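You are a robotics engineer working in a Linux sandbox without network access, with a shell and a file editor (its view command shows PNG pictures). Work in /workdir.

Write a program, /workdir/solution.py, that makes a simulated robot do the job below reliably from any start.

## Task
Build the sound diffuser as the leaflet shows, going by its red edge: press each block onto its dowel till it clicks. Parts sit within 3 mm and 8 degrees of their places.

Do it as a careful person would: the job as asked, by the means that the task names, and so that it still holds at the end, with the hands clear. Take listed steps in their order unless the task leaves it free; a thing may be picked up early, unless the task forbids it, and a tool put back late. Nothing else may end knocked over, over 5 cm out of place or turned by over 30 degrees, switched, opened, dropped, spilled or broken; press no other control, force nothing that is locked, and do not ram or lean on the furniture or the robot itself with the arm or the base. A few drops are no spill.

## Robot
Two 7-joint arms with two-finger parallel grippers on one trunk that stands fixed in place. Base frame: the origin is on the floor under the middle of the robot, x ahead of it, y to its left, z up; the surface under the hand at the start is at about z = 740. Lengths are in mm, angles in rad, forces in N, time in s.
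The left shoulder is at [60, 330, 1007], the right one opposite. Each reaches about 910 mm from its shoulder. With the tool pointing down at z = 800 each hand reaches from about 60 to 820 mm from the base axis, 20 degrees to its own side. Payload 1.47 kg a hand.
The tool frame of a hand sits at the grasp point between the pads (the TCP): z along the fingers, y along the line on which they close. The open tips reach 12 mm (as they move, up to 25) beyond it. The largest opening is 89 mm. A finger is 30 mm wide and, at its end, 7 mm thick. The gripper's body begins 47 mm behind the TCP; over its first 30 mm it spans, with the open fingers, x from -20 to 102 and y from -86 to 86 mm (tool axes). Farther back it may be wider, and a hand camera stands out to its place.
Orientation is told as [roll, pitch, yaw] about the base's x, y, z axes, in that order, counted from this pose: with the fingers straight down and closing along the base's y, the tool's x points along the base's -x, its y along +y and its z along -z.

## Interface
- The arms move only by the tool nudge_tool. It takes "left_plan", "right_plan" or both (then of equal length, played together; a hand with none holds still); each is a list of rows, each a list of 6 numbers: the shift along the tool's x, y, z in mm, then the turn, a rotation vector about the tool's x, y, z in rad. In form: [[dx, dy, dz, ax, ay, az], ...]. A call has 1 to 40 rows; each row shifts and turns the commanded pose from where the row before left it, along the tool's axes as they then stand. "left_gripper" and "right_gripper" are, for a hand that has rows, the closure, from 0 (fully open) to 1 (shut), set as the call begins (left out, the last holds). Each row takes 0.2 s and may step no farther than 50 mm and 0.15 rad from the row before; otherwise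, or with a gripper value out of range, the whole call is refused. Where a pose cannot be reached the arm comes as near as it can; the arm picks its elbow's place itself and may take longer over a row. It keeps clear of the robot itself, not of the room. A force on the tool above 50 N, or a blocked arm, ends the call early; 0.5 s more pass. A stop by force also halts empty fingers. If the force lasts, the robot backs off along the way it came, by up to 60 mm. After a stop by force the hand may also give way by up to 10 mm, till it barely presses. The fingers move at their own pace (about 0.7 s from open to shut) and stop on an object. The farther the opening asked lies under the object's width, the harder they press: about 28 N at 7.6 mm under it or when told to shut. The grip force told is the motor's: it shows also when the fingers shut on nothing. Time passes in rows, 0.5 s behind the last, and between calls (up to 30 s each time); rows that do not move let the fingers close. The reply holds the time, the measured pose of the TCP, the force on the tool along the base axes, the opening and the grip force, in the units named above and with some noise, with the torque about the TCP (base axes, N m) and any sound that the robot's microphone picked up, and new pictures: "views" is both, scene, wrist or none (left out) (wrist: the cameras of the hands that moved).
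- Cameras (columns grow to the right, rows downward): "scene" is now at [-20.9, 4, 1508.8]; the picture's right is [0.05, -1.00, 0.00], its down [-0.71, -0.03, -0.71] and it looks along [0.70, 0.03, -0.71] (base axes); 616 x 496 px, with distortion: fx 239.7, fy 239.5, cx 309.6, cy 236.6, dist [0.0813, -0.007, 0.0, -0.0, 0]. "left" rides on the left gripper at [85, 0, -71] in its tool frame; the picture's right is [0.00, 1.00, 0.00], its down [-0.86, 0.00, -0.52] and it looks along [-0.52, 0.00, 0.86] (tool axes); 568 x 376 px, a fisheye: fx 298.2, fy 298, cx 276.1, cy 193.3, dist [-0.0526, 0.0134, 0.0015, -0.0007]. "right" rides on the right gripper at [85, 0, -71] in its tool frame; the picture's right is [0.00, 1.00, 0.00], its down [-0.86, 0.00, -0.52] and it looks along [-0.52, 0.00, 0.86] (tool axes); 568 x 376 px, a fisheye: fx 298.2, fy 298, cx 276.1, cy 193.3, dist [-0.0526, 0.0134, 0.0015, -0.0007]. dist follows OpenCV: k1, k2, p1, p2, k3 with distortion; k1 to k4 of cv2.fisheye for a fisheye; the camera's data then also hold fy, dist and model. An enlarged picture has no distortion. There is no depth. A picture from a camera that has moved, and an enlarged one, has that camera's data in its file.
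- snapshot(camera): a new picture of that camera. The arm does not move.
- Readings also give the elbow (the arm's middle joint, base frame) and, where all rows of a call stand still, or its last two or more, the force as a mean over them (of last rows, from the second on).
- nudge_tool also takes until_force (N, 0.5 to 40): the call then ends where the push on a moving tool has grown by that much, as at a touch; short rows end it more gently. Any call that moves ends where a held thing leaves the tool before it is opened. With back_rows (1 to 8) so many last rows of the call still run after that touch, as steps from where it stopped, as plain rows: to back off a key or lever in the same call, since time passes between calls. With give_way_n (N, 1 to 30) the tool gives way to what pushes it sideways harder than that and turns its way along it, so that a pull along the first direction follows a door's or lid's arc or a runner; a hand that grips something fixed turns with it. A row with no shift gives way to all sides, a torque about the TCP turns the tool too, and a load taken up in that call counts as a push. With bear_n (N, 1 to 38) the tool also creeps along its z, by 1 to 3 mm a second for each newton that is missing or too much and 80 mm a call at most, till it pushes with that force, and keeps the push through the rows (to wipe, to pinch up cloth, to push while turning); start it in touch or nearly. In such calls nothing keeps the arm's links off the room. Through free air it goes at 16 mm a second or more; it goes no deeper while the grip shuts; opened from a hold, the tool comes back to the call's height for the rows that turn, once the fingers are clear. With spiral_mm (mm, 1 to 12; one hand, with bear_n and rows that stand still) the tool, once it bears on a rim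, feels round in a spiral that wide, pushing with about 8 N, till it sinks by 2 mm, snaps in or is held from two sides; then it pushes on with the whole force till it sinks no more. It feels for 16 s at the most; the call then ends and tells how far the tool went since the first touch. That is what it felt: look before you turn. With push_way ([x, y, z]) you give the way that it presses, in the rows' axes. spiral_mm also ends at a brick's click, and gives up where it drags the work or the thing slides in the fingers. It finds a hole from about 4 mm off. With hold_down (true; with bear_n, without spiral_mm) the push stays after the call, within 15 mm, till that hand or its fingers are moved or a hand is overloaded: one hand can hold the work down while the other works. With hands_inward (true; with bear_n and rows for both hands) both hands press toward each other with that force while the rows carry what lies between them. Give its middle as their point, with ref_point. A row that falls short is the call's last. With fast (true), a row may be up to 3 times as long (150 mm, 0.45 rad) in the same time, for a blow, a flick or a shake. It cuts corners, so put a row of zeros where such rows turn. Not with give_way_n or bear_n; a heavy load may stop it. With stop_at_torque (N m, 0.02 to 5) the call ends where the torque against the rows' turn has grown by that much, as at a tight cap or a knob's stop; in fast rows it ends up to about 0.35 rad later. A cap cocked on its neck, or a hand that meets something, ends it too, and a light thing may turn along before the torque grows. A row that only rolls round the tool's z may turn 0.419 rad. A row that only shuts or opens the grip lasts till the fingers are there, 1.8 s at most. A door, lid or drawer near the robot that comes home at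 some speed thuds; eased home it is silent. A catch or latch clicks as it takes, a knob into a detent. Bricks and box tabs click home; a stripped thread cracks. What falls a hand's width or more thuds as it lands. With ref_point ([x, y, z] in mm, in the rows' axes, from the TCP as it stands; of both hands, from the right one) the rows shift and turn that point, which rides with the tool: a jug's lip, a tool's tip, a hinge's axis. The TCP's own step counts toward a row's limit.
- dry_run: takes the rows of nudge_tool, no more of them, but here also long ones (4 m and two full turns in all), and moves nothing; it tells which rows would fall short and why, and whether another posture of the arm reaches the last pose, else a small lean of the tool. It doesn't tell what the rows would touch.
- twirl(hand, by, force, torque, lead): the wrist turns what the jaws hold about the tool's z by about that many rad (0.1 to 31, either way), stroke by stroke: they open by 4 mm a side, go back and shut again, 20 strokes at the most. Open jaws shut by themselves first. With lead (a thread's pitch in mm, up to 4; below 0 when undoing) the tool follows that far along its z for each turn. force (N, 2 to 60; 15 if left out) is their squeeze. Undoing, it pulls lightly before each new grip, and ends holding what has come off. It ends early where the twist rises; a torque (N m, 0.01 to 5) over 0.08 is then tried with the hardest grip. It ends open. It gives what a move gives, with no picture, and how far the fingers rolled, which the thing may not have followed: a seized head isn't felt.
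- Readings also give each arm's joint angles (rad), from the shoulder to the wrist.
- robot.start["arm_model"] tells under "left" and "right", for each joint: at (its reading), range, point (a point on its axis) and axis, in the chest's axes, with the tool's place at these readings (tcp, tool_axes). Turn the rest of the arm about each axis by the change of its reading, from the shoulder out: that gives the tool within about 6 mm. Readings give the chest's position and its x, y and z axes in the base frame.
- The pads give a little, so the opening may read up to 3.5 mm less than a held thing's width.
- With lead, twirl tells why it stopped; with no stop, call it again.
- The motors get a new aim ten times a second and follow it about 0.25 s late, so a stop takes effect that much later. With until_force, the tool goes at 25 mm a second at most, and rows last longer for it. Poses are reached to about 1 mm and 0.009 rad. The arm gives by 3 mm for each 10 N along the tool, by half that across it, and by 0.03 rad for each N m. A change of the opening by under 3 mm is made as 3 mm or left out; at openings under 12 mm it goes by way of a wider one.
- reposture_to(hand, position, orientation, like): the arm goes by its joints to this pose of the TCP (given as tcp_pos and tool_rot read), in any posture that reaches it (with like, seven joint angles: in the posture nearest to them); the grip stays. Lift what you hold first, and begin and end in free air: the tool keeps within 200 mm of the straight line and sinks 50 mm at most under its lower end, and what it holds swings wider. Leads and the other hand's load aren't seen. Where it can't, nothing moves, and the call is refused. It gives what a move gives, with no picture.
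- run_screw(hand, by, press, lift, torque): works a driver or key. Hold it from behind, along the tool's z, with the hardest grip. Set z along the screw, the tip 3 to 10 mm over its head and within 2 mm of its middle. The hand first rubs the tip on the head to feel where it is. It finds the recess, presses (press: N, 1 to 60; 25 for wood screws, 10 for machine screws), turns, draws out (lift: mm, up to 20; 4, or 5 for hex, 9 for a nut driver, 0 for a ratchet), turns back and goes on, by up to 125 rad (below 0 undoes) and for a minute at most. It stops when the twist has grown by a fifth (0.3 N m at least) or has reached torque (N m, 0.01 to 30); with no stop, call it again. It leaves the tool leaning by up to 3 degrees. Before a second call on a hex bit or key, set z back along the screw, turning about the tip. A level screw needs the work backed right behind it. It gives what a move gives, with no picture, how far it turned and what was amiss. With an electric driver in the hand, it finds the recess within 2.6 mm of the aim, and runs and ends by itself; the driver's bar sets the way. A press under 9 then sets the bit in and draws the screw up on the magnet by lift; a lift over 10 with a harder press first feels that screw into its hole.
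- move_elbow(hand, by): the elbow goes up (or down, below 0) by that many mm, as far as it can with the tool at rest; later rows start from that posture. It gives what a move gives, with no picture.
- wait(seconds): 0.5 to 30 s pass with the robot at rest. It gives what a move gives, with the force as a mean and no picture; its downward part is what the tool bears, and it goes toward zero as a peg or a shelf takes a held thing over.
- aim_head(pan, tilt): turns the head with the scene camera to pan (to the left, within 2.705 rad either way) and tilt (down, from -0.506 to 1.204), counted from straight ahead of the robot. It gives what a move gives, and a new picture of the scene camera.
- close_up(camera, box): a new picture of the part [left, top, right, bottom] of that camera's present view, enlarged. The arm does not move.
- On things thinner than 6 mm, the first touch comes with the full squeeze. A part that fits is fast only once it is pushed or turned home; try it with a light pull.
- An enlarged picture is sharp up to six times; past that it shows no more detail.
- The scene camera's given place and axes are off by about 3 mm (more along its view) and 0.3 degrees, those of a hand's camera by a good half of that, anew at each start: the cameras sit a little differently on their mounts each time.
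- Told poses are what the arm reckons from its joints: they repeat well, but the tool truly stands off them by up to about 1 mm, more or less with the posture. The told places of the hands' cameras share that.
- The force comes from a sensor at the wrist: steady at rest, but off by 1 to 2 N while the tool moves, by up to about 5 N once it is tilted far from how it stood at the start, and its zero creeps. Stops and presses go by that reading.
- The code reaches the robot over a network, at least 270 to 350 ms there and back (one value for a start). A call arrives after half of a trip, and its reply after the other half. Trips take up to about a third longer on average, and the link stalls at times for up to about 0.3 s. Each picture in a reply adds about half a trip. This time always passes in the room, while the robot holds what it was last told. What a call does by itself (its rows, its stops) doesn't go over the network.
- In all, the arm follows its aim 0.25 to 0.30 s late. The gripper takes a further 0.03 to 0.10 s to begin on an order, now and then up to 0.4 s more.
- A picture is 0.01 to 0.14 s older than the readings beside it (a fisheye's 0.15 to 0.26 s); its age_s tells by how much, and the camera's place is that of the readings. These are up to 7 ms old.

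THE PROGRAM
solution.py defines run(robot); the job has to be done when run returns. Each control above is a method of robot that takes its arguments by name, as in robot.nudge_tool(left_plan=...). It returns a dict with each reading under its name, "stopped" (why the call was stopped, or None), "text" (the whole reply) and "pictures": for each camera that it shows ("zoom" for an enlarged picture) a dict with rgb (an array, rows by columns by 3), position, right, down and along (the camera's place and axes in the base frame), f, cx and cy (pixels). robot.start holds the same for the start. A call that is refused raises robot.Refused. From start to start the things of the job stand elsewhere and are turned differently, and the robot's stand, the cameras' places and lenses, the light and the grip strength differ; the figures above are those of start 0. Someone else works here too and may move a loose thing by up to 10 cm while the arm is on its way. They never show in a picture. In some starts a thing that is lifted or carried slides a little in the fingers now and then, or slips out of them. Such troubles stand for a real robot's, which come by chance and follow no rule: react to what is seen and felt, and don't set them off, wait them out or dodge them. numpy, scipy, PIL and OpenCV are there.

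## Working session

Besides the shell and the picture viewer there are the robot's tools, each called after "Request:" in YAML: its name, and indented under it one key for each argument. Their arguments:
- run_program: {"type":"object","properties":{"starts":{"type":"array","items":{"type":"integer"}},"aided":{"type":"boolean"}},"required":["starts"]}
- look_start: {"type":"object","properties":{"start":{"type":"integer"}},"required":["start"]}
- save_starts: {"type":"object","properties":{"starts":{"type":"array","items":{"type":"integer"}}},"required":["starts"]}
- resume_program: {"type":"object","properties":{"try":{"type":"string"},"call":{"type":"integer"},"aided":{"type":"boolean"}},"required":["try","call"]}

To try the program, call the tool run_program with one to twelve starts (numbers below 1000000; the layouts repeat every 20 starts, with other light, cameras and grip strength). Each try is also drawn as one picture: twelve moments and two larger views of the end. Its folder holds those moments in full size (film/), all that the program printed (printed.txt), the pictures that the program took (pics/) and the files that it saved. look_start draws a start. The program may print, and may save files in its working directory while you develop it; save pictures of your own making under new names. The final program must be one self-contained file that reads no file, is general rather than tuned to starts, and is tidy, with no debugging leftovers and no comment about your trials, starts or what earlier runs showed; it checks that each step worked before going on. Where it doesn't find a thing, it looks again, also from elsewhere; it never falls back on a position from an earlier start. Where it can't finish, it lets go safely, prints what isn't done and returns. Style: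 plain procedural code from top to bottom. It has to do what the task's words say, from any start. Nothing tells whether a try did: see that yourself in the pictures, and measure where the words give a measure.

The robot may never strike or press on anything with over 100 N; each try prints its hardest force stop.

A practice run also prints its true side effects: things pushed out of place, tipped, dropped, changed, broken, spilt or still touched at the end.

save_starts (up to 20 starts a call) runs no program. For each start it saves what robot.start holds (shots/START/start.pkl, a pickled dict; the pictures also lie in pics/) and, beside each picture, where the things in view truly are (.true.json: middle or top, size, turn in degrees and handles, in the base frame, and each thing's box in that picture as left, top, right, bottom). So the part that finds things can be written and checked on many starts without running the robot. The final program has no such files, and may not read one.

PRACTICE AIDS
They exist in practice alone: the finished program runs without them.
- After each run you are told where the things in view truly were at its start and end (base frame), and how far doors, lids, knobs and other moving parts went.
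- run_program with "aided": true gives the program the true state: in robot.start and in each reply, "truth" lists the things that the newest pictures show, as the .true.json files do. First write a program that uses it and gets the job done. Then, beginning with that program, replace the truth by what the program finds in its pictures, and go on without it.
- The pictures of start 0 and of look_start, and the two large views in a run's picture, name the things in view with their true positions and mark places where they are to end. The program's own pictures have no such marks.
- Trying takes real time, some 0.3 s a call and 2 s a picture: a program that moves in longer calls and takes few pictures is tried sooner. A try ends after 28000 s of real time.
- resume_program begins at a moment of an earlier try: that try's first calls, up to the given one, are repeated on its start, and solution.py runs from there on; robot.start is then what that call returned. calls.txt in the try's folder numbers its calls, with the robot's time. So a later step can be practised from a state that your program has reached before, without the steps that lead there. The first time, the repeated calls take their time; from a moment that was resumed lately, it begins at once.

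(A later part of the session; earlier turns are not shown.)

Request:
run_program:
  starts: [111,131]

```text
start 111: the program ran to its end; ended at 1322 s after 720 calls; force stops 0; side effects: none; picture: runs/033_start111/film.png
truly, at the start (base frame, mm): diffuser backing panel middle [614.0, -30.0, 765.0], turned -91.0 degrees; tall diffuser block middle [804.0, 63.0, 771.0], turned 9.0 degrees; tall diffuser block middle [752.0, -194.0, 804.0], turned -91.0 degrees; tall diffuser block middle [791.0, 227.0, 771.0], turned -103.0 degrees; tall diffuser block middle [788.0, -253.0, 771.0], turned -5.0 degrees; high diffuser block middle [685.0, 128.0, 792.0], turned -91.0 degrees; high diffuser block middle [689.0, -181.0, 771.0], turned 136.0 degrees; high diffuser block middle [720.0, 194.0, 771.0], turned 57.0 degrees; high diffuser block middle [676.0, -264.0, 792.0], turned -91.0 degrees; low diffuser block middle [730.0, -362.0, 771.0], turned -45.0 degrees; low diffuser block middle [734.0, 268.0, 771.0], turned 94.0 degrees; low diffuser block middle [591.0, 128.0, 771.0], turned 34.0 degrees; low diffuser block middle [602.0, -190.0, 779.0], turned -91.0 degrees; short diffuser block middle [612.0, 202.0, 767.0], turned -91.0 degrees; short diffuser block middle [609.0, -314.0, 767.0], turned 85.0 degrees; short diffuser block middle [673.0, 320.0, 767.0], turned 91.0 degrees
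truly, at the end (base frame, mm): diffuser backing panel middle [612.0, -30.0, 765.0], turned -91.0 degrees; tall diffuser block middle [621.0, -30.0, 823.0], turned 89.0 degrees; tall diffuser block middle [661.0, 8.0, 823.0], turned -91.0 degrees; tall diffuser block middle [581.0, -68.0, 823.0], turned 89.0 degrees; tall diffuser block middle [658.0, -109.0, 823.0], turned -91.0 degrees; high diffuser block middle [661.0, 47.0, 810.0], turned -91.0 degrees; high diffuser block middle [619.0, -108.0, 810.0], turned -90.0 degrees; high diffuser block middle [583.0, 49.0, 810.0], turned 89.0 degrees; high diffuser block middle [659.0, -70.0, 810.0], turned -91.0 degrees; low diffuser block middle [583.0, 10.0, 798.0], turned 89.0 degrees; low diffuser block middle [622.0, 48.0, 798.0], turned -1.0 degrees; low diffuser block middle [580.0, -107.0, 798.0], turned 90.0 degrees; low diffuser block middle [660.0, -31.0, 798.0], turned -91.0 degrees; short diffuser block middle [620.0, -69.0, 785.0], turned -1.0 degrees; short diffuser block middle [582.0, -29.0, 785.0], turned 89.0 degrees; short diffuser block middle [622.0, 9.0, 785.0], turned 88.0 degrees
Looking again: a short block is not where it was
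All 15 blocks have clicked onto their dowels.

start 131: the program ran to its end; ended at 1372 s after 771 calls; force stops 0; side effects: none; picture: runs/033_start131/film.png
truly, at the start (base frame, mm): diffuser backing panel middle [614.0, -30.0, 765.0], turned -91.0 degrees; tall diffuser block middle [804.0, 63.0, 771.0], turned 9.0 degrees; tall diffuser block middle [752.0, -194.0, 804.0], turned -91.0 degrees; tall diffuser block middle [791.0, 227.0, 771.0], turned -103.0 degrees; tall diffuser block middle [788.0, -253.0, 771.0], turned -5.0 degrees; high diffuser block middle [685.0, 128.0, 792.0], turned -91.0 degrees; high diffuser block middle [689.0, -181.0, 771.0], turned 136.0 degrees; high diffuser block middle [720.0, 194.0, 771.0], turned 57.0 degrees; high diffuser block middle [676.0, -264.0, 792.0], turned -91.0 degrees; low diffuser block middle [730.0, -362.0, 771.0], turned -45.0 degrees; low diffuser block middle [734.0, 268.0, 771.0], turned 94.0 degrees; low diffuser block middle [591.0, 128.0, 771.0], turned 34.0 degrees; low diffuser block middle [602.0, -190.0, 779.0], turned -91.0 degrees; short diffuser block middle [612.0, 202.0, 767.0], turned -91.0 degrees; short diffuser block middle [609.0, -314.0, 767.0], turned 85.0 degrees; short diffuser block middle [673.0, 320.0, 767.0], turned 91.0 degrees
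truly, at the end (base frame, mm): diffuser backing panel middle [616.0, -29.0, 765.0], turned -91.0 degrees; tall diffuser block middle [624.0, -29.0, 823.0], turned -1.0 degrees; tall diffuser block middle [664.0, 9.0, 823.0], turned -91.0 degrees; tall diffuser block middle [584.0, -67.0, 823.0], turned 88.0 degrees; tall diffuser block middle [661.0, -108.0, 823.0], turned -91.0 degrees; high diffuser block middle [665.0, 48.0, 810.0], turned -91.0 degrees; high diffuser block middle [622.0, -107.0, 810.0], turned -91.0 degrees; high diffuser block middle [587.0, 50.0, 810.0], turned 89.0 degrees; high diffuser block middle [662.0, -69.0, 810.0], turned -91.0 degrees; low diffuser block middle [586.0, 11.0, 798.0], turned 89.0 degrees; low diffuser block middle [626.0, 49.0, 798.0], turned 89.0 degrees; low diffuser block middle [583.0, -106.0, 798.0], turned -91.0 degrees; low diffuser block middle [663.0, -30.0, 798.0], turned -91.0 degrees; short diffuser block middle [623.0, -68.0, 785.0], turned -2.0 degrees; short diffuser block middle [585.0, -28.0, 785.0], turned 88.0 degrees; short diffuser block middle [625.0, 10.0, 785.0], turned 89.0 degrees
Looking again: the right hand fell short: stopped in row 3 (right hand): the held thing left the tool; the commanded pose is now the measured one
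Looking again: the left hand fell short: stopped in row 3 (left hand): the held thing left the tool; the commanded pose is now the measured one
All 15 blocks have clicked onto their dowels.
```

Request:
run_program:
  starts: [120,121,122,123,124,125,126,127,128]

```text
start 120: the program ran to its end; ended at 1539 s after 828 calls; force stops 0; side effects: none; picture: runs/034_start120/film.png
truly, at the start (base frame, mm): diffuser backing panel middle [616.0, -50.0, 765.0], turned -90.0 degrees; tall diffuser block middle [815.0, 156.0, 771.0], turned -71.0 degrees; tall diffuser block middle [796.0, -227.0, 771.0], turned 73.0 degrees; tall diffuser block middle [759.0, 182.0, 804.0], turned -90.0 degrees; tall diffuser block middle [790.0, -301.0, 771.0], turned -81.0 degrees; high diffuser block middle [705.0, 111.0, 771.0], turned 31.0 degrees; high diffuser block middle [729.0, -214.0, 771.0], turned -94.0 degrees; high diffuser block middle [731.0, 241.0, 771.0], turned -70.0 degrees; high diffuser block middle [674.0, -308.0, 771.0], turned 109.0 degrees; low diffuser block middle [651.0, -379.0, 771.0], turned 176.0 degrees; low diffuser block middle [739.0, 319.0, 771.0], turned 70.0 degrees; low diffuser block middle [575.0, 117.0, 771.0], turned 36.0 degrees; low diffuser block middle [610.0, -224.0, 771.0], turned -148.0 degrees; short diffuser block middle [592.0, 224.0, 767.0], turned 80.0 degrees; short diffuser block middle [575.0, -285.0, 767.0], turned 170.0 degrees; short diffuser block middle [626.0, 286.0, 767.0], turned -178.0 degrees
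truly, at the end (base frame, mm): diffuser backing panel middle [617.0, -51.0, 765.0], turned -90.0 degrees; tall diffuser block middle [587.0, -90.0, 823.0], turned 0.0 degrees; tall diffuser block middle [664.0, -129.0, 823.0], turned -90.0 degrees; tall diffuser block middle [665.0, -12.0, 823.0], turned -90.0 degrees; tall diffuser block middle [626.0, -51.0, 823.0], turned -90.0 degrees; high diffuser block middle [665.0, -90.0, 810.0], turned -1.0 degrees; high diffuser block middle [587.0, 27.0, 810.0], turned -90.0 degrees; high diffuser block middle [625.0, -129.0, 810.0], turned 180.0 degrees; high diffuser block middle [665.0, 27.0, 810.0], turned 90.0 degrees; low diffuser block middle [587.0, -12.0, 798.0], turned -1.0 degrees; low diffuser block middle [586.0, -129.0, 798.0], turned 0.0 degrees; low diffuser block middle [665.0, -51.0, 798.0], turned 179.0 degrees; low diffuser block middle [626.0, 27.0, 798.0], turned 0.0 degrees; short diffuser block middle [587.0, -51.0, 785.0], turned 90.0 degrees; short diffuser block middle [626.0, -12.0, 785.0], turned 89.0 degrees; short diffuser block middle [626.0, -90.0, 785.0], turned 179.0 degrees
Looking again: the block is not seen in the fingers
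All 15 blocks have clicked onto their dowels.

start 121: the program ran to its end; ended at 1581 s after 871 calls; force stops 0; side effects: none; picture: runs/034_start121/film.png
truly, at the start (base frame, mm): diffuser backing panel middle [617.0, -94.0, 765.0], turned -91.0 degrees; tall diffuser block middle [816.0, 76.0, 771.0], turned -1.0 degrees; tall diffuser block middle [738.0, -178.0, 771.0], turned -94.0 degrees; tall diffuser block middle [813.0, 162.0, 771.0], turned -6.0 degrees; tall diffuser block middle [756.0, -328.0, 804.0], turned -91.0 degrees; high diffuser block middle [686.0, 65.0, 792.0], turned -91.0 degrees; high diffuser block middle [687.0, -239.0, 771.0], turned 155.0 degrees; high diffuser block middle [687.0, 137.0, 792.0], turned -91.0 degrees; high diffuser block middle [693.0, -329.0, 771.0], turned -15.0 degrees; low diffuser block middle [636.0, -398.0, 771.0], turned -1.0 degrees; low diffuser block middle [673.0, 241.0, 771.0], turned 26.0 degrees; low diffuser block middle [611.0, 66.0, 779.0], turned -91.0 degrees; low diffuser block middle [607.0, -254.0, 779.0], turned -91.0 degrees; short diffuser block middle [573.0, 159.0, 767.0], turned 127.0 degrees; short diffuser block middle [600.0, -339.0, 767.0], turned -124.0 degrees; short diffuser block middle [570.0, 252.0, 767.0], turned 43.0 degrees
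truly, at the end (base frame, mm): diffuser backing panel middle [618.0, -93.0, 765.0], turned -91.0 degrees; tall diffuser block middle [627.0, -93.0, 823.0], turned 89.0 degrees; tall diffuser block middle [665.0, -172.0, 823.0], turned 89.0 degrees; tall diffuser block middle [587.0, -132.0, 823.0], turned 89.0 degrees; tall diffuser block middle [666.0, -55.0, 823.0], turned -91.0 degrees; high diffuser block middle [665.0, -133.0, 810.0], turned -91.0 degrees; high diffuser block middle [667.0, -16.0, 810.0], turned -90.0 degrees; high diffuser block middle [589.0, -15.0, 810.0], turned 179.0 degrees; high diffuser block middle [626.0, -171.0, 810.0], turned 89.0 degrees; low diffuser block middle [588.0, -54.0, 798.0], turned -91.0 degrees; low diffuser block middle [587.0, -171.0, 798.0], turned 179.0 degrees; low diffuser block middle [628.0, -15.0, 798.0], turned -91.0 degrees; low diffuser block middle [666.0, -94.0, 798.0], turned -91.0 degrees; short diffuser block middle [627.0, -54.0, 785.0], turned 179.0 degrees; short diffuser block middle [588.0, -93.0, 785.0], turned -91.0 degrees; short diffuser block middle [626.0, -132.0, 785.0], turned -1.0 degrees
Looking again: a block slipped out of the fingers
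Looking again: a short block is not where it was
Looking again: the left hand fell short: stopped in row 3 (left hand): the held thing left the tool; the commanded pose is now the measured one
Looking again: a block slipped out of the fingers
Looking again: the right hand fell short: stopped in row 3 (right hand): the held thing left the tool; the commanded pose is now the measured one
All 15 blocks have clicked onto their dowels.

start 122: the program ran to its end; ended at 1284 s after 737 calls; force stops 0; side effects: none; picture: runs/034_start122/film.png
truly, at the start (base frame, mm): diffuser backing panel middle [616.0, -100.0, 765.0], turned -90.0 degrees; tall diffuser block middle [820.0, 18.0, 771.0], turned 11.0 degrees; tall diffuser block middle [790.0, -265.0, 771.0], turned 81.0 degrees; tall diffuser block middle [782.0, 112.0, 771.0], turned -92.0 degrees; tall diffuser block middle [779.0, -351.0, 771.0], turned -73.0 degrees; high diffuser block middle [703.0, 68.0, 771.0], turned -69.0 degrees; high diffuser block middle [703.0, -271.0, 771.0], turned -90.0 degrees; high diffuser block middle [684.0, 132.0, 792.0], turned -90.0 degrees; high diffuser block middle [684.0, -332.0, 792.0], turned -90.0 degrees; low diffuser block middle [678.0, -449.0, 771.0], turned 156.0 degrees; low diffuser block middle [684.0, 204.0, 779.0], turned -90.0 degrees; low diffuser block middle [609.0, 60.0, 779.0], turned -90.0 degrees; low diffuser block middle [609.0, -260.0, 779.0], turned -90.0 degrees; short diffuser block middle [589.0, 123.0, 767.0], turned 81.0 degrees; short diffuser block middle [597.0, -384.0, 767.0], turned -99.0 degrees; short diffuser block middle [631.0, 264.0, 767.0], turned -131.0 degrees
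truly, at the end (base frame, mm): diffuser backing panel middle [621.0, -99.0, 765.0], turned -90.0 degrees; tall diffuser block middle [591.0, -138.0, 823.0], turned -90.0 degrees; tall diffuser block middle [668.0, -60.0, 823.0], turned -90.0 degrees; tall diffuser block middle [669.0, -177.0, 823.0], turned -90.0 degrees; tall diffuser block middle [630.0, -99.0, 823.0], turned 0.0 degrees; high diffuser block middle [630.0, -177.0, 810.0], turned -1.0 degrees; high diffuser block middle [669.0, -138.0, 810.0], turned 90.0 degrees; high diffuser block middle [590.0, -21.0, 810.0], turned -90.0 degrees; high diffuser block middle [668.0, -21.0, 810.0], turned -90.0 degrees; low diffuser block middle [591.0, -177.0, 798.0], turned -90.0 degrees; low diffuser block middle [590.0, -60.0, 798.0], turned 0.0 degrees; low diffuser block middle [629.0, -21.0, 798.0], turned -89.0 degrees; short diffuser block middle [591.0, -99.0, 785.0], turned 90.0 degrees; short diffuser block middle [629.0, -60.0, 785.0], turned -90.0 degrees; short diffuser block middle [630.0, -138.0, 785.0], turned -90.0 degrees
Looking again: a block slipped out of the fingers
Looking again: a block slipped out of the fingers
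All 15 blocks have clicked onto their dowels.

start 123: the program ran to its end; ended at 1596 s after 875 calls; force stops 0; side effects: none; picture: runs/034_start123/film.png
truly, at the start (base frame, mm): diffuser backing panel middle [616.0, -50.0, 765.0], turned -90.0 degrees; tall diffuser block middle [743.0, 128.0, 771.0], turned -143.0 degrees; tall diffuser block middle [785.0, -162.0, 771.0], turned 94.0 degrees; tall diffuser block middle [803.0, 200.0, 771.0], turned -14.0 degrees; tall diffuser block middle [784.0, -310.0, 771.0], turned 74.0 degrees; high diffuser block middle [674.0, 124.0, 771.0], turned 46.0 degrees; high diffuser block middle [684.0, -210.0, 792.0], turned -90.0 degrees; high diffuser block middle [683.0, 234.0, 771.0], turned -1.0 degrees; high diffuser block middle [684.0, -282.0, 792.0], turned -90.0 degrees; low diffuser block middle [697.0, -417.0, 771.0], turned -80.0 degrees; low diffuser block middle [634.0, 308.0, 771.0], turned 133.0 degrees; low diffuser block middle [595.0, 120.0, 771.0], turned 120.0 degrees; low diffuser block middle [590.0, -224.0, 771.0], turned 92.0 degrees; short diffuser block middle [609.0, 182.0, 767.0], turned -90.0 degrees; short diffuser block middle [566.0, -297.0, 767.0], turned 49.0 degrees; short diffuser block middle [551.0, 297.0, 767.0], turned 175.0 degrees
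truly, at the end (base frame, mm): diffuser backing panel middle [617.0, -51.0, 765.0], turned -90.0 degrees; tall diffuser block middle [664.0, -128.0, 823.0], turned 0.0 degrees; tall diffuser block middle [664.0, -11.0, 823.0], turned 0.0 degrees; tall diffuser block middle [586.0, -90.0, 823.0], turned 90.0 degrees; tall diffuser block middle [625.0, -51.0, 823.0], turned -90.0 degrees; high diffuser block middle [625.0, -129.0, 810.0], turned 180.0 degrees; high diffuser block middle [664.0, -89.0, 810.0], turned -90.0 degrees; high diffuser block middle [586.0, 27.0, 810.0], turned 90.0 degrees; high diffuser block middle [664.0, 28.0, 810.0], turned -90.0 degrees; low diffuser block middle [586.0, -129.0, 798.0], turned -90.0 degrees; low diffuser block middle [586.0, -12.0, 798.0], turned 0.0 degrees; low diffuser block middle [664.0, -50.0, 798.0], turned -90.0 degrees; low diffuser block middle [625.0, 27.0, 798.0], turned 90.0 degrees; short diffuser block middle [625.0, -90.0, 785.0], turned -90.0 degrees; short diffuser block middle [586.0, -51.0, 785.0], turned 89.0 degrees; short diffuser block middle [625.0, -12.0, 785.0], turned -180.0 degrees
Looking again: a tall block is not where it was
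All 15 blocks have clicked onto their dowels.

start 124: the program ran to its end; ended at 1423 s after 803 calls; force stops 0; side effects: none; picture: runs/034_start124/film.png
truly, at the start (base frame, mm): diffuser backing panel middle [616.0, -50.0, 765.0], turned -90.0 degrees; tall diffuser block middle [759.0, 110.0, 804.0], turned -90.0 degrees; tall diffuser block middle [759.0, -210.0, 804.0], turned -90.0 degrees; tall diffuser block middle [772.0, 197.0, 771.0], turned -72.0 degrees; tall diffuser block middle [791.0, -275.0, 771.0], turned -98.0 degrees; high diffuser block middle [682.0, 127.0, 771.0], turned -171.0 degrees; high diffuser block middle [734.0, -132.0, 771.0], turned -91.0 degrees; high diffuser block middle [684.0, 182.0, 792.0], turned -90.0 degrees; high diffuser block middle [684.0, -227.0, 771.0], turned -159.0 degrees; low diffuser block middle [742.0, -379.0, 771.0], turned 160.0 degrees; low diffuser block middle [677.0, 304.0, 771.0], turned 160.0 degrees; low diffuser block middle [572.0, 120.0, 771.0], turned 88.0 degrees; low diffuser block middle [609.0, -210.0, 779.0], turned -90.0 degrees; short diffuser block middle [563.0, 185.0, 767.0], turned 162.0 degrees; short diffuser block middle [603.0, -268.0, 767.0], turned 112.0 degrees; short diffuser block middle [533.0, 283.0, 767.0], turned -154.0 degrees
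truly, at the end (base frame, mm): diffuser backing panel middle [618.0, -51.0, 765.0], turned -90.0 degrees; tall diffuser block middle [626.0, -51.0, 823.0], turned -90.0 degrees; tall diffuser block middle [666.0, -12.0, 823.0], turned -90.0 degrees; tall diffuser block middle [665.0, -129.0, 823.0], turned 0.0 degrees; tall diffuser block middle [587.0, -89.0, 823.0], turned -90.0 degrees; high diffuser block middle [626.0, -129.0, 810.0], turned -89.0 degrees; high diffuser block middle [588.0, 28.0, 810.0], turned -90.0 degrees; high diffuser block middle [666.0, 27.0, 810.0], turned -90.0 degrees; high diffuser block middle [665.0, -90.0, 810.0], turned 0.0 degrees; low diffuser block middle [627.0, 27.0, 798.0], turned 0.0 degrees; low diffuser block middle [587.0, -128.0, 798.0], turned -90.0 degrees; low diffuser block middle [588.0, -11.0, 798.0], turned -90.0 degrees; short diffuser block middle [587.0, -50.0, 785.0], turned 180.0 degrees; short diffuser block middle [627.0, -12.0, 785.0], turned 180.0 degrees
Looking again: a block slipped out of the fingers
Looking again: a block slipped out of the fingers
Looking again: the right hand fell short: stopped in row 3 (right hand): the held thing left the tool; the commanded pose is now the measured one
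All 15 blocks have clicked onto their dowels.

start 125: the program ran to its end; ended at 965 s after 561 calls; force stops 0; side effects: none; picture: runs/034_start125/film.png
truly, at the start (base frame, mm): diffuser backing panel middle [618.0, 61.0, 765.0], turned -91.0 degrees; tall diffuser block middle [763.0, 219.0, 804.0], turned -91.0 degrees; tall diffuser block middle [738.0, -112.0, 771.0], turned -98.0 degrees; tall diffuser block middle [792.0, 318.0, 771.0], turned 76.0 degrees; tall diffuser block middle [777.0, -173.0, 771.0], turned -144.0 degrees; high diffuser block middle [688.0, 220.0, 792.0], turned -91.0 degrees; high diffuser block middle [683.0, -100.0, 792.0], turned -91.0 degrees; high diffuser block middle [680.0, 319.0, 771.0], turned 45.0 degrees; high diffuser block middle [682.0, -172.0, 792.0], turned -91.0 degrees; low diffuser block middle [630.0, -257.0, 771.0], turned -69.0 degrees; low diffuser block middle [699.0, 404.0, 771.0], turned 125.0 degrees; low diffuser block middle [613.0, 221.0, 779.0], turned -91.0 degrees; low diffuser block middle [608.0, -99.0, 779.0], turned -91.0 degrees; short diffuser block middle [565.0, 287.0, 767.0], turned 167.0 degrees; short diffuser block middle [585.0, -190.0, 767.0], turned -39.0 degrees; short diffuser block middle [589.0, 366.0, 767.0], turned -25.0 degrees
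truly, at the end (base frame, mm): diffuser backing panel middle [619.0, 61.0, 765.0], turned -91.0 degrees; tall diffuser block middle [665.0, -18.0, 823.0], turned -91.0 degrees; tall diffuser block middle [667.0, 99.0, 823.0], turned -1.0 degrees; tall diffuser block middle [587.0, 23.0, 823.0], turned 89.0 degrees; tall diffuser block middle [627.0, 61.0, 823.0], turned -92.0 degrees; high diffuser block middle [668.0, 138.0, 810.0], turned -91.0 degrees; high diffuser block middle [626.0, -17.0, 810.0], turned -91.0 degrees; high diffuser block middle [590.0, 140.0, 810.0], turned 89.0 degrees; high diffuser block middle [665.0, 21.0, 810.0], turned 179.0 degrees; low diffuser block middle [589.0, 101.0, 798.0], turned -91.0 degrees; low diffuser block middle [629.0, 139.0, 798.0], turned 89.0 degrees; low diffuser block middle [587.0, -16.0, 798.0], turned -91.0 degrees; low diffuser block middle [666.0, 60.0, 798.0], turned -92.0 degrees; short diffuser block middle [626.0, 22.0, 785.0], turned 179.0 degrees; short diffuser block middle [588.0, 62.0, 785.0], turned -91.0 degrees; short diffuser block middle [628.0, 100.0, 785.0], turned 0.0 degrees
All 15 blocks have clicked onto their dowels.

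start 126: the program ran to its end; ended at 1234 s after 694 calls; force stops 0; side effects: none; picture: runs/034_start126/film.png
truly, at the start (base frame, mm): diffuser backing panel middle [596.0, 2.0, 765.0], turned -25.0 degrees; tall diffuser block middle [762.0, 167.0, 804.0], turned -90.0 degrees; tall diffuser block middle [792.0, -152.0, 771.0], turned -94.0 degrees; tall diffuser block middle [789.0, 275.0, 771.0], turned -92.0 degrees; tall diffuser block middle [759.0, -225.0, 804.0], turned -90.0 degrees; high diffuser block middle [655.0, 173.0, 771.0], turned 178.0 degrees; high diffuser block middle [674.0, -171.0, 771.0], turned -6.0 degrees; high diffuser block middle [688.0, 239.0, 792.0], turned -90.0 degrees; high diffuser block middle [684.0, -225.0, 792.0], turned -90.0 degrees; low diffuser block middle [624.0, -314.0, 771.0], turned 83.0 degrees; low diffuser block middle [718.0, 326.0, 771.0], turned -176.0 degrees; low diffuser block middle [566.0, 175.0, 771.0], turned -158.0 degrees; low diffuser block middle [609.0, -152.0, 779.0], turned -90.0 degrees; short diffuser block middle [577.0, 294.0, 767.0], turned 70.0 degrees; short diffuser block middle [581.0, -244.0, 767.0], turned 16.0 degrees; short diffuser block middle [592.0, 368.0, 767.0], turned -78.0 degrees
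truly, at the end (base frame, mm): diffuser backing panel middle [596.0, 2.0, 765.0], turned -25.0 degrees; tall diffuser block middle [619.0, -42.0, 823.0], turned -115.0 degrees; tall diffuser block middle [581.0, 61.0, 823.0], turned 65.0 degrees; tall diffuser block middle [600.0, 10.0, 823.0], turned 65.0 degrees; tall diffuser block middle [687.0, 13.0, 823.0], turned -25.0 degrees; high diffuser block middle [512.0, 7.0, 810.0], turned -25.0 degrees; high diffuser block middle [545.0, 78.0, 810.0], turned -25.0 degrees; high diffuser block middle [651.0, 29.0, 810.0], turned -114.0 degrees; high diffuser block middle [670.0, -23.0, 810.0], turned -25.0 degrees; low diffuser block middle [548.0, -9.0, 798.0], turned -25.0 degrees; low diffuser block middle [529.0, 42.0, 798.0], turned 65.0 degrees; low diffuser block middle [616.0, 45.0, 798.0], turned -24.0 degrees; low diffuser block middle [654.0, -58.0, 798.0], turned -25.0 degrees; short diffuser block middle [583.0, -26.0, 785.0], turned 65.0 degrees; short diffuser block middle [564.0, 26.0, 785.0], turned 66.0 degrees; short diffuser block middle [635.0, -7.0, 785.0], turned -115.0 degrees
Looking again: a low block is not where it was
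All 15 blocks have clicked onto their dowels.

start 127: the program ran to its end; ended at 1463 s after 833 calls; force stops 0; side effects: none; picture: runs/034_start127/film.png
truly, at the start (base frame, mm): diffuser backing panel middle [618.0, 8.0, 765.0], turned -90.0 degrees; tall diffuser block middle [803.0, 162.0, 771.0], turned -19.0 degrees; tall diffuser block middle [786.0, -124.0, 771.0], turned -96.0 degrees; tall diffuser block middle [793.0, 252.0, 771.0], turned -74.0 degrees; tall diffuser block middle [761.0, -224.0, 804.0], turned -90.0 degrees; high diffuser block middle [685.0, 168.0, 792.0], turned -90.0 degrees; high diffuser block middle [685.0, -152.0, 792.0], turned -90.0 degrees; high diffuser block middle [687.0, 220.0, 771.0], turned 172.0 degrees; high diffuser block middle [674.0, -236.0, 771.0], turned 11.0 degrees; low diffuser block middle [667.0, -361.0, 771.0], turned -68.0 degrees; low diffuser block middle [638.0, 367.0, 771.0], turned 42.0 degrees; low diffuser block middle [583.0, 158.0, 771.0], turned -150.0 degrees; low diffuser block middle [614.0, -202.0, 771.0], turned 134.0 degrees; short diffuser block middle [606.0, 223.0, 767.0], turned -9.0 degrees; short diffuser block middle [603.0, -274.0, 767.0], turned -138.0 degrees; short diffuser block middle [572.0, 301.0, 767.0], turned -18.0 degrees
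truly, at the end (base frame, mm): diffuser backing panel middle [619.0, 8.0, 765.0], turned -90.0 degrees; tall diffuser block middle [589.0, -31.0, 823.0], turned 90.0 degrees; tall diffuser block middle [667.0, -70.0, 823.0], turned -90.0 degrees; tall diffuser block middle [628.0, 8.0, 823.0], turned 90.0 degrees; tall diffuser block middle [667.0, 47.0, 823.0], turned -90.0 degrees; high diffuser block middle [667.0, 86.0, 810.0], turned -90.0 degrees; high diffuser block middle [667.0, -31.0, 810.0], turned -90.0 degrees; high diffuser block middle [628.0, -70.0, 810.0], turned 0.0 degrees; high diffuser block middle [589.0, 86.0, 810.0], turned -90.0 degrees; low diffuser block middle [628.0, 86.0, 798.0], turned 90.0 degrees; low diffuser block middle [667.0, 8.0, 798.0], turned 90.0 degrees; low diffuser block middle [589.0, -70.0, 798.0], turned -90.0 degrees; low diffuser block middle [589.0, 47.0, 798.0], turned 90.0 degrees; short diffuser block middle [589.0, 8.0, 785.0], turned 90.0 degrees; short diffuser block middle [628.0, 47.0, 785.0], turned 180.0 degrees; short diffuser block middle [628.0, -31.0, 785.0], turned 0.0 degrees
Looking again: a block slipped out of the fingers
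Looking again: a block slipped out of the fingers
All 15 blocks have clicked onto their dowels.

start 128: the program ran to its end; ended at 1113 s after 647 calls; force stops 0; side effects: none; picture: runs/034_start128/film.png
truly, at the start (base frame, mm): diffuser backing panel middle [608.0, -141.0, 765.0], turned -89.0 degrees; tall diffuser block middle [800.0, -56.0, 771.0], turned 31.0 degrees; tall diffuser block middle [731.0, -193.0, 771.0], turned -99.0 degrees; tall diffuser block middle [734.0, 52.0, 771.0], turned -117.0 degrees; tall diffuser block middle [756.0, -370.0, 804.0], turned -89.0 degrees; high diffuser block middle [671.0, 21.0, 792.0], turned -89.0 degrees; high diffuser block middle [687.0, -301.0, 771.0], turned 148.0 degrees; high diffuser block middle [651.0, 78.0, 771.0], turned 160.0 degrees; high diffuser block middle [681.0, -371.0, 792.0], turned -89.0 degrees; low diffuser block middle [652.0, -458.0, 771.0], turned 162.0 degrees; low diffuser block middle [681.0, 151.0, 771.0], turned 96.0 degrees; low diffuser block middle [566.0, 5.0, 771.0], turned 76.0 degrees; low diffuser block middle [604.0, -301.0, 779.0], turned -89.0 degrees; short diffuser block middle [581.0, 66.0, 767.0], turned 105.0 degrees; short diffuser block middle [606.0, -373.0, 767.0], turned -89.0 degrees; short diffuser block middle [598.0, 188.0, 767.0], turned 93.0 degrees
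truly, at the end (base frame, mm): diffuser backing panel middle [607.0, -139.0, 765.0], turned -88.0 degrees; tall diffuser block middle [578.0, -179.0, 823.0], turned -88.0 degrees; tall diffuser block middle [653.0, -98.0, 823.0], turned -87.0 degrees; tall diffuser block middle [615.0, -139.0, 823.0], turned -88.0 degrees; tall diffuser block middle [658.0, -215.0, 823.0], turned -88.0 degrees; high diffuser block middle [656.0, -176.0, 810.0], turned -89.0 degrees; high diffuser block middle [619.0, -216.0, 810.0], turned -88.0 degrees; high diffuser block middle [573.0, -62.0, 810.0], turned 2.0 degrees; high diffuser block middle [651.0, -59.0, 810.0], turned -88.0 degrees; low diffuser block middle [580.0, -218.0, 798.0], turned 2.0 degrees; low diffuser block middle [575.0, -101.0, 798.0], turned 92.0 degrees; low diffuser block middle [612.0, -61.0, 798.0], turned 91.0 degrees; low diffuser block middle [654.0, -137.0, 798.0], turned -88.0 degrees; short diffuser block middle [576.0, -140.0, 785.0], turned 92.0 degrees; short diffuser block middle [614.0, -100.0, 785.0], turned -87.0 degrees
All 15 blocks have clicked onto their dowels.
```

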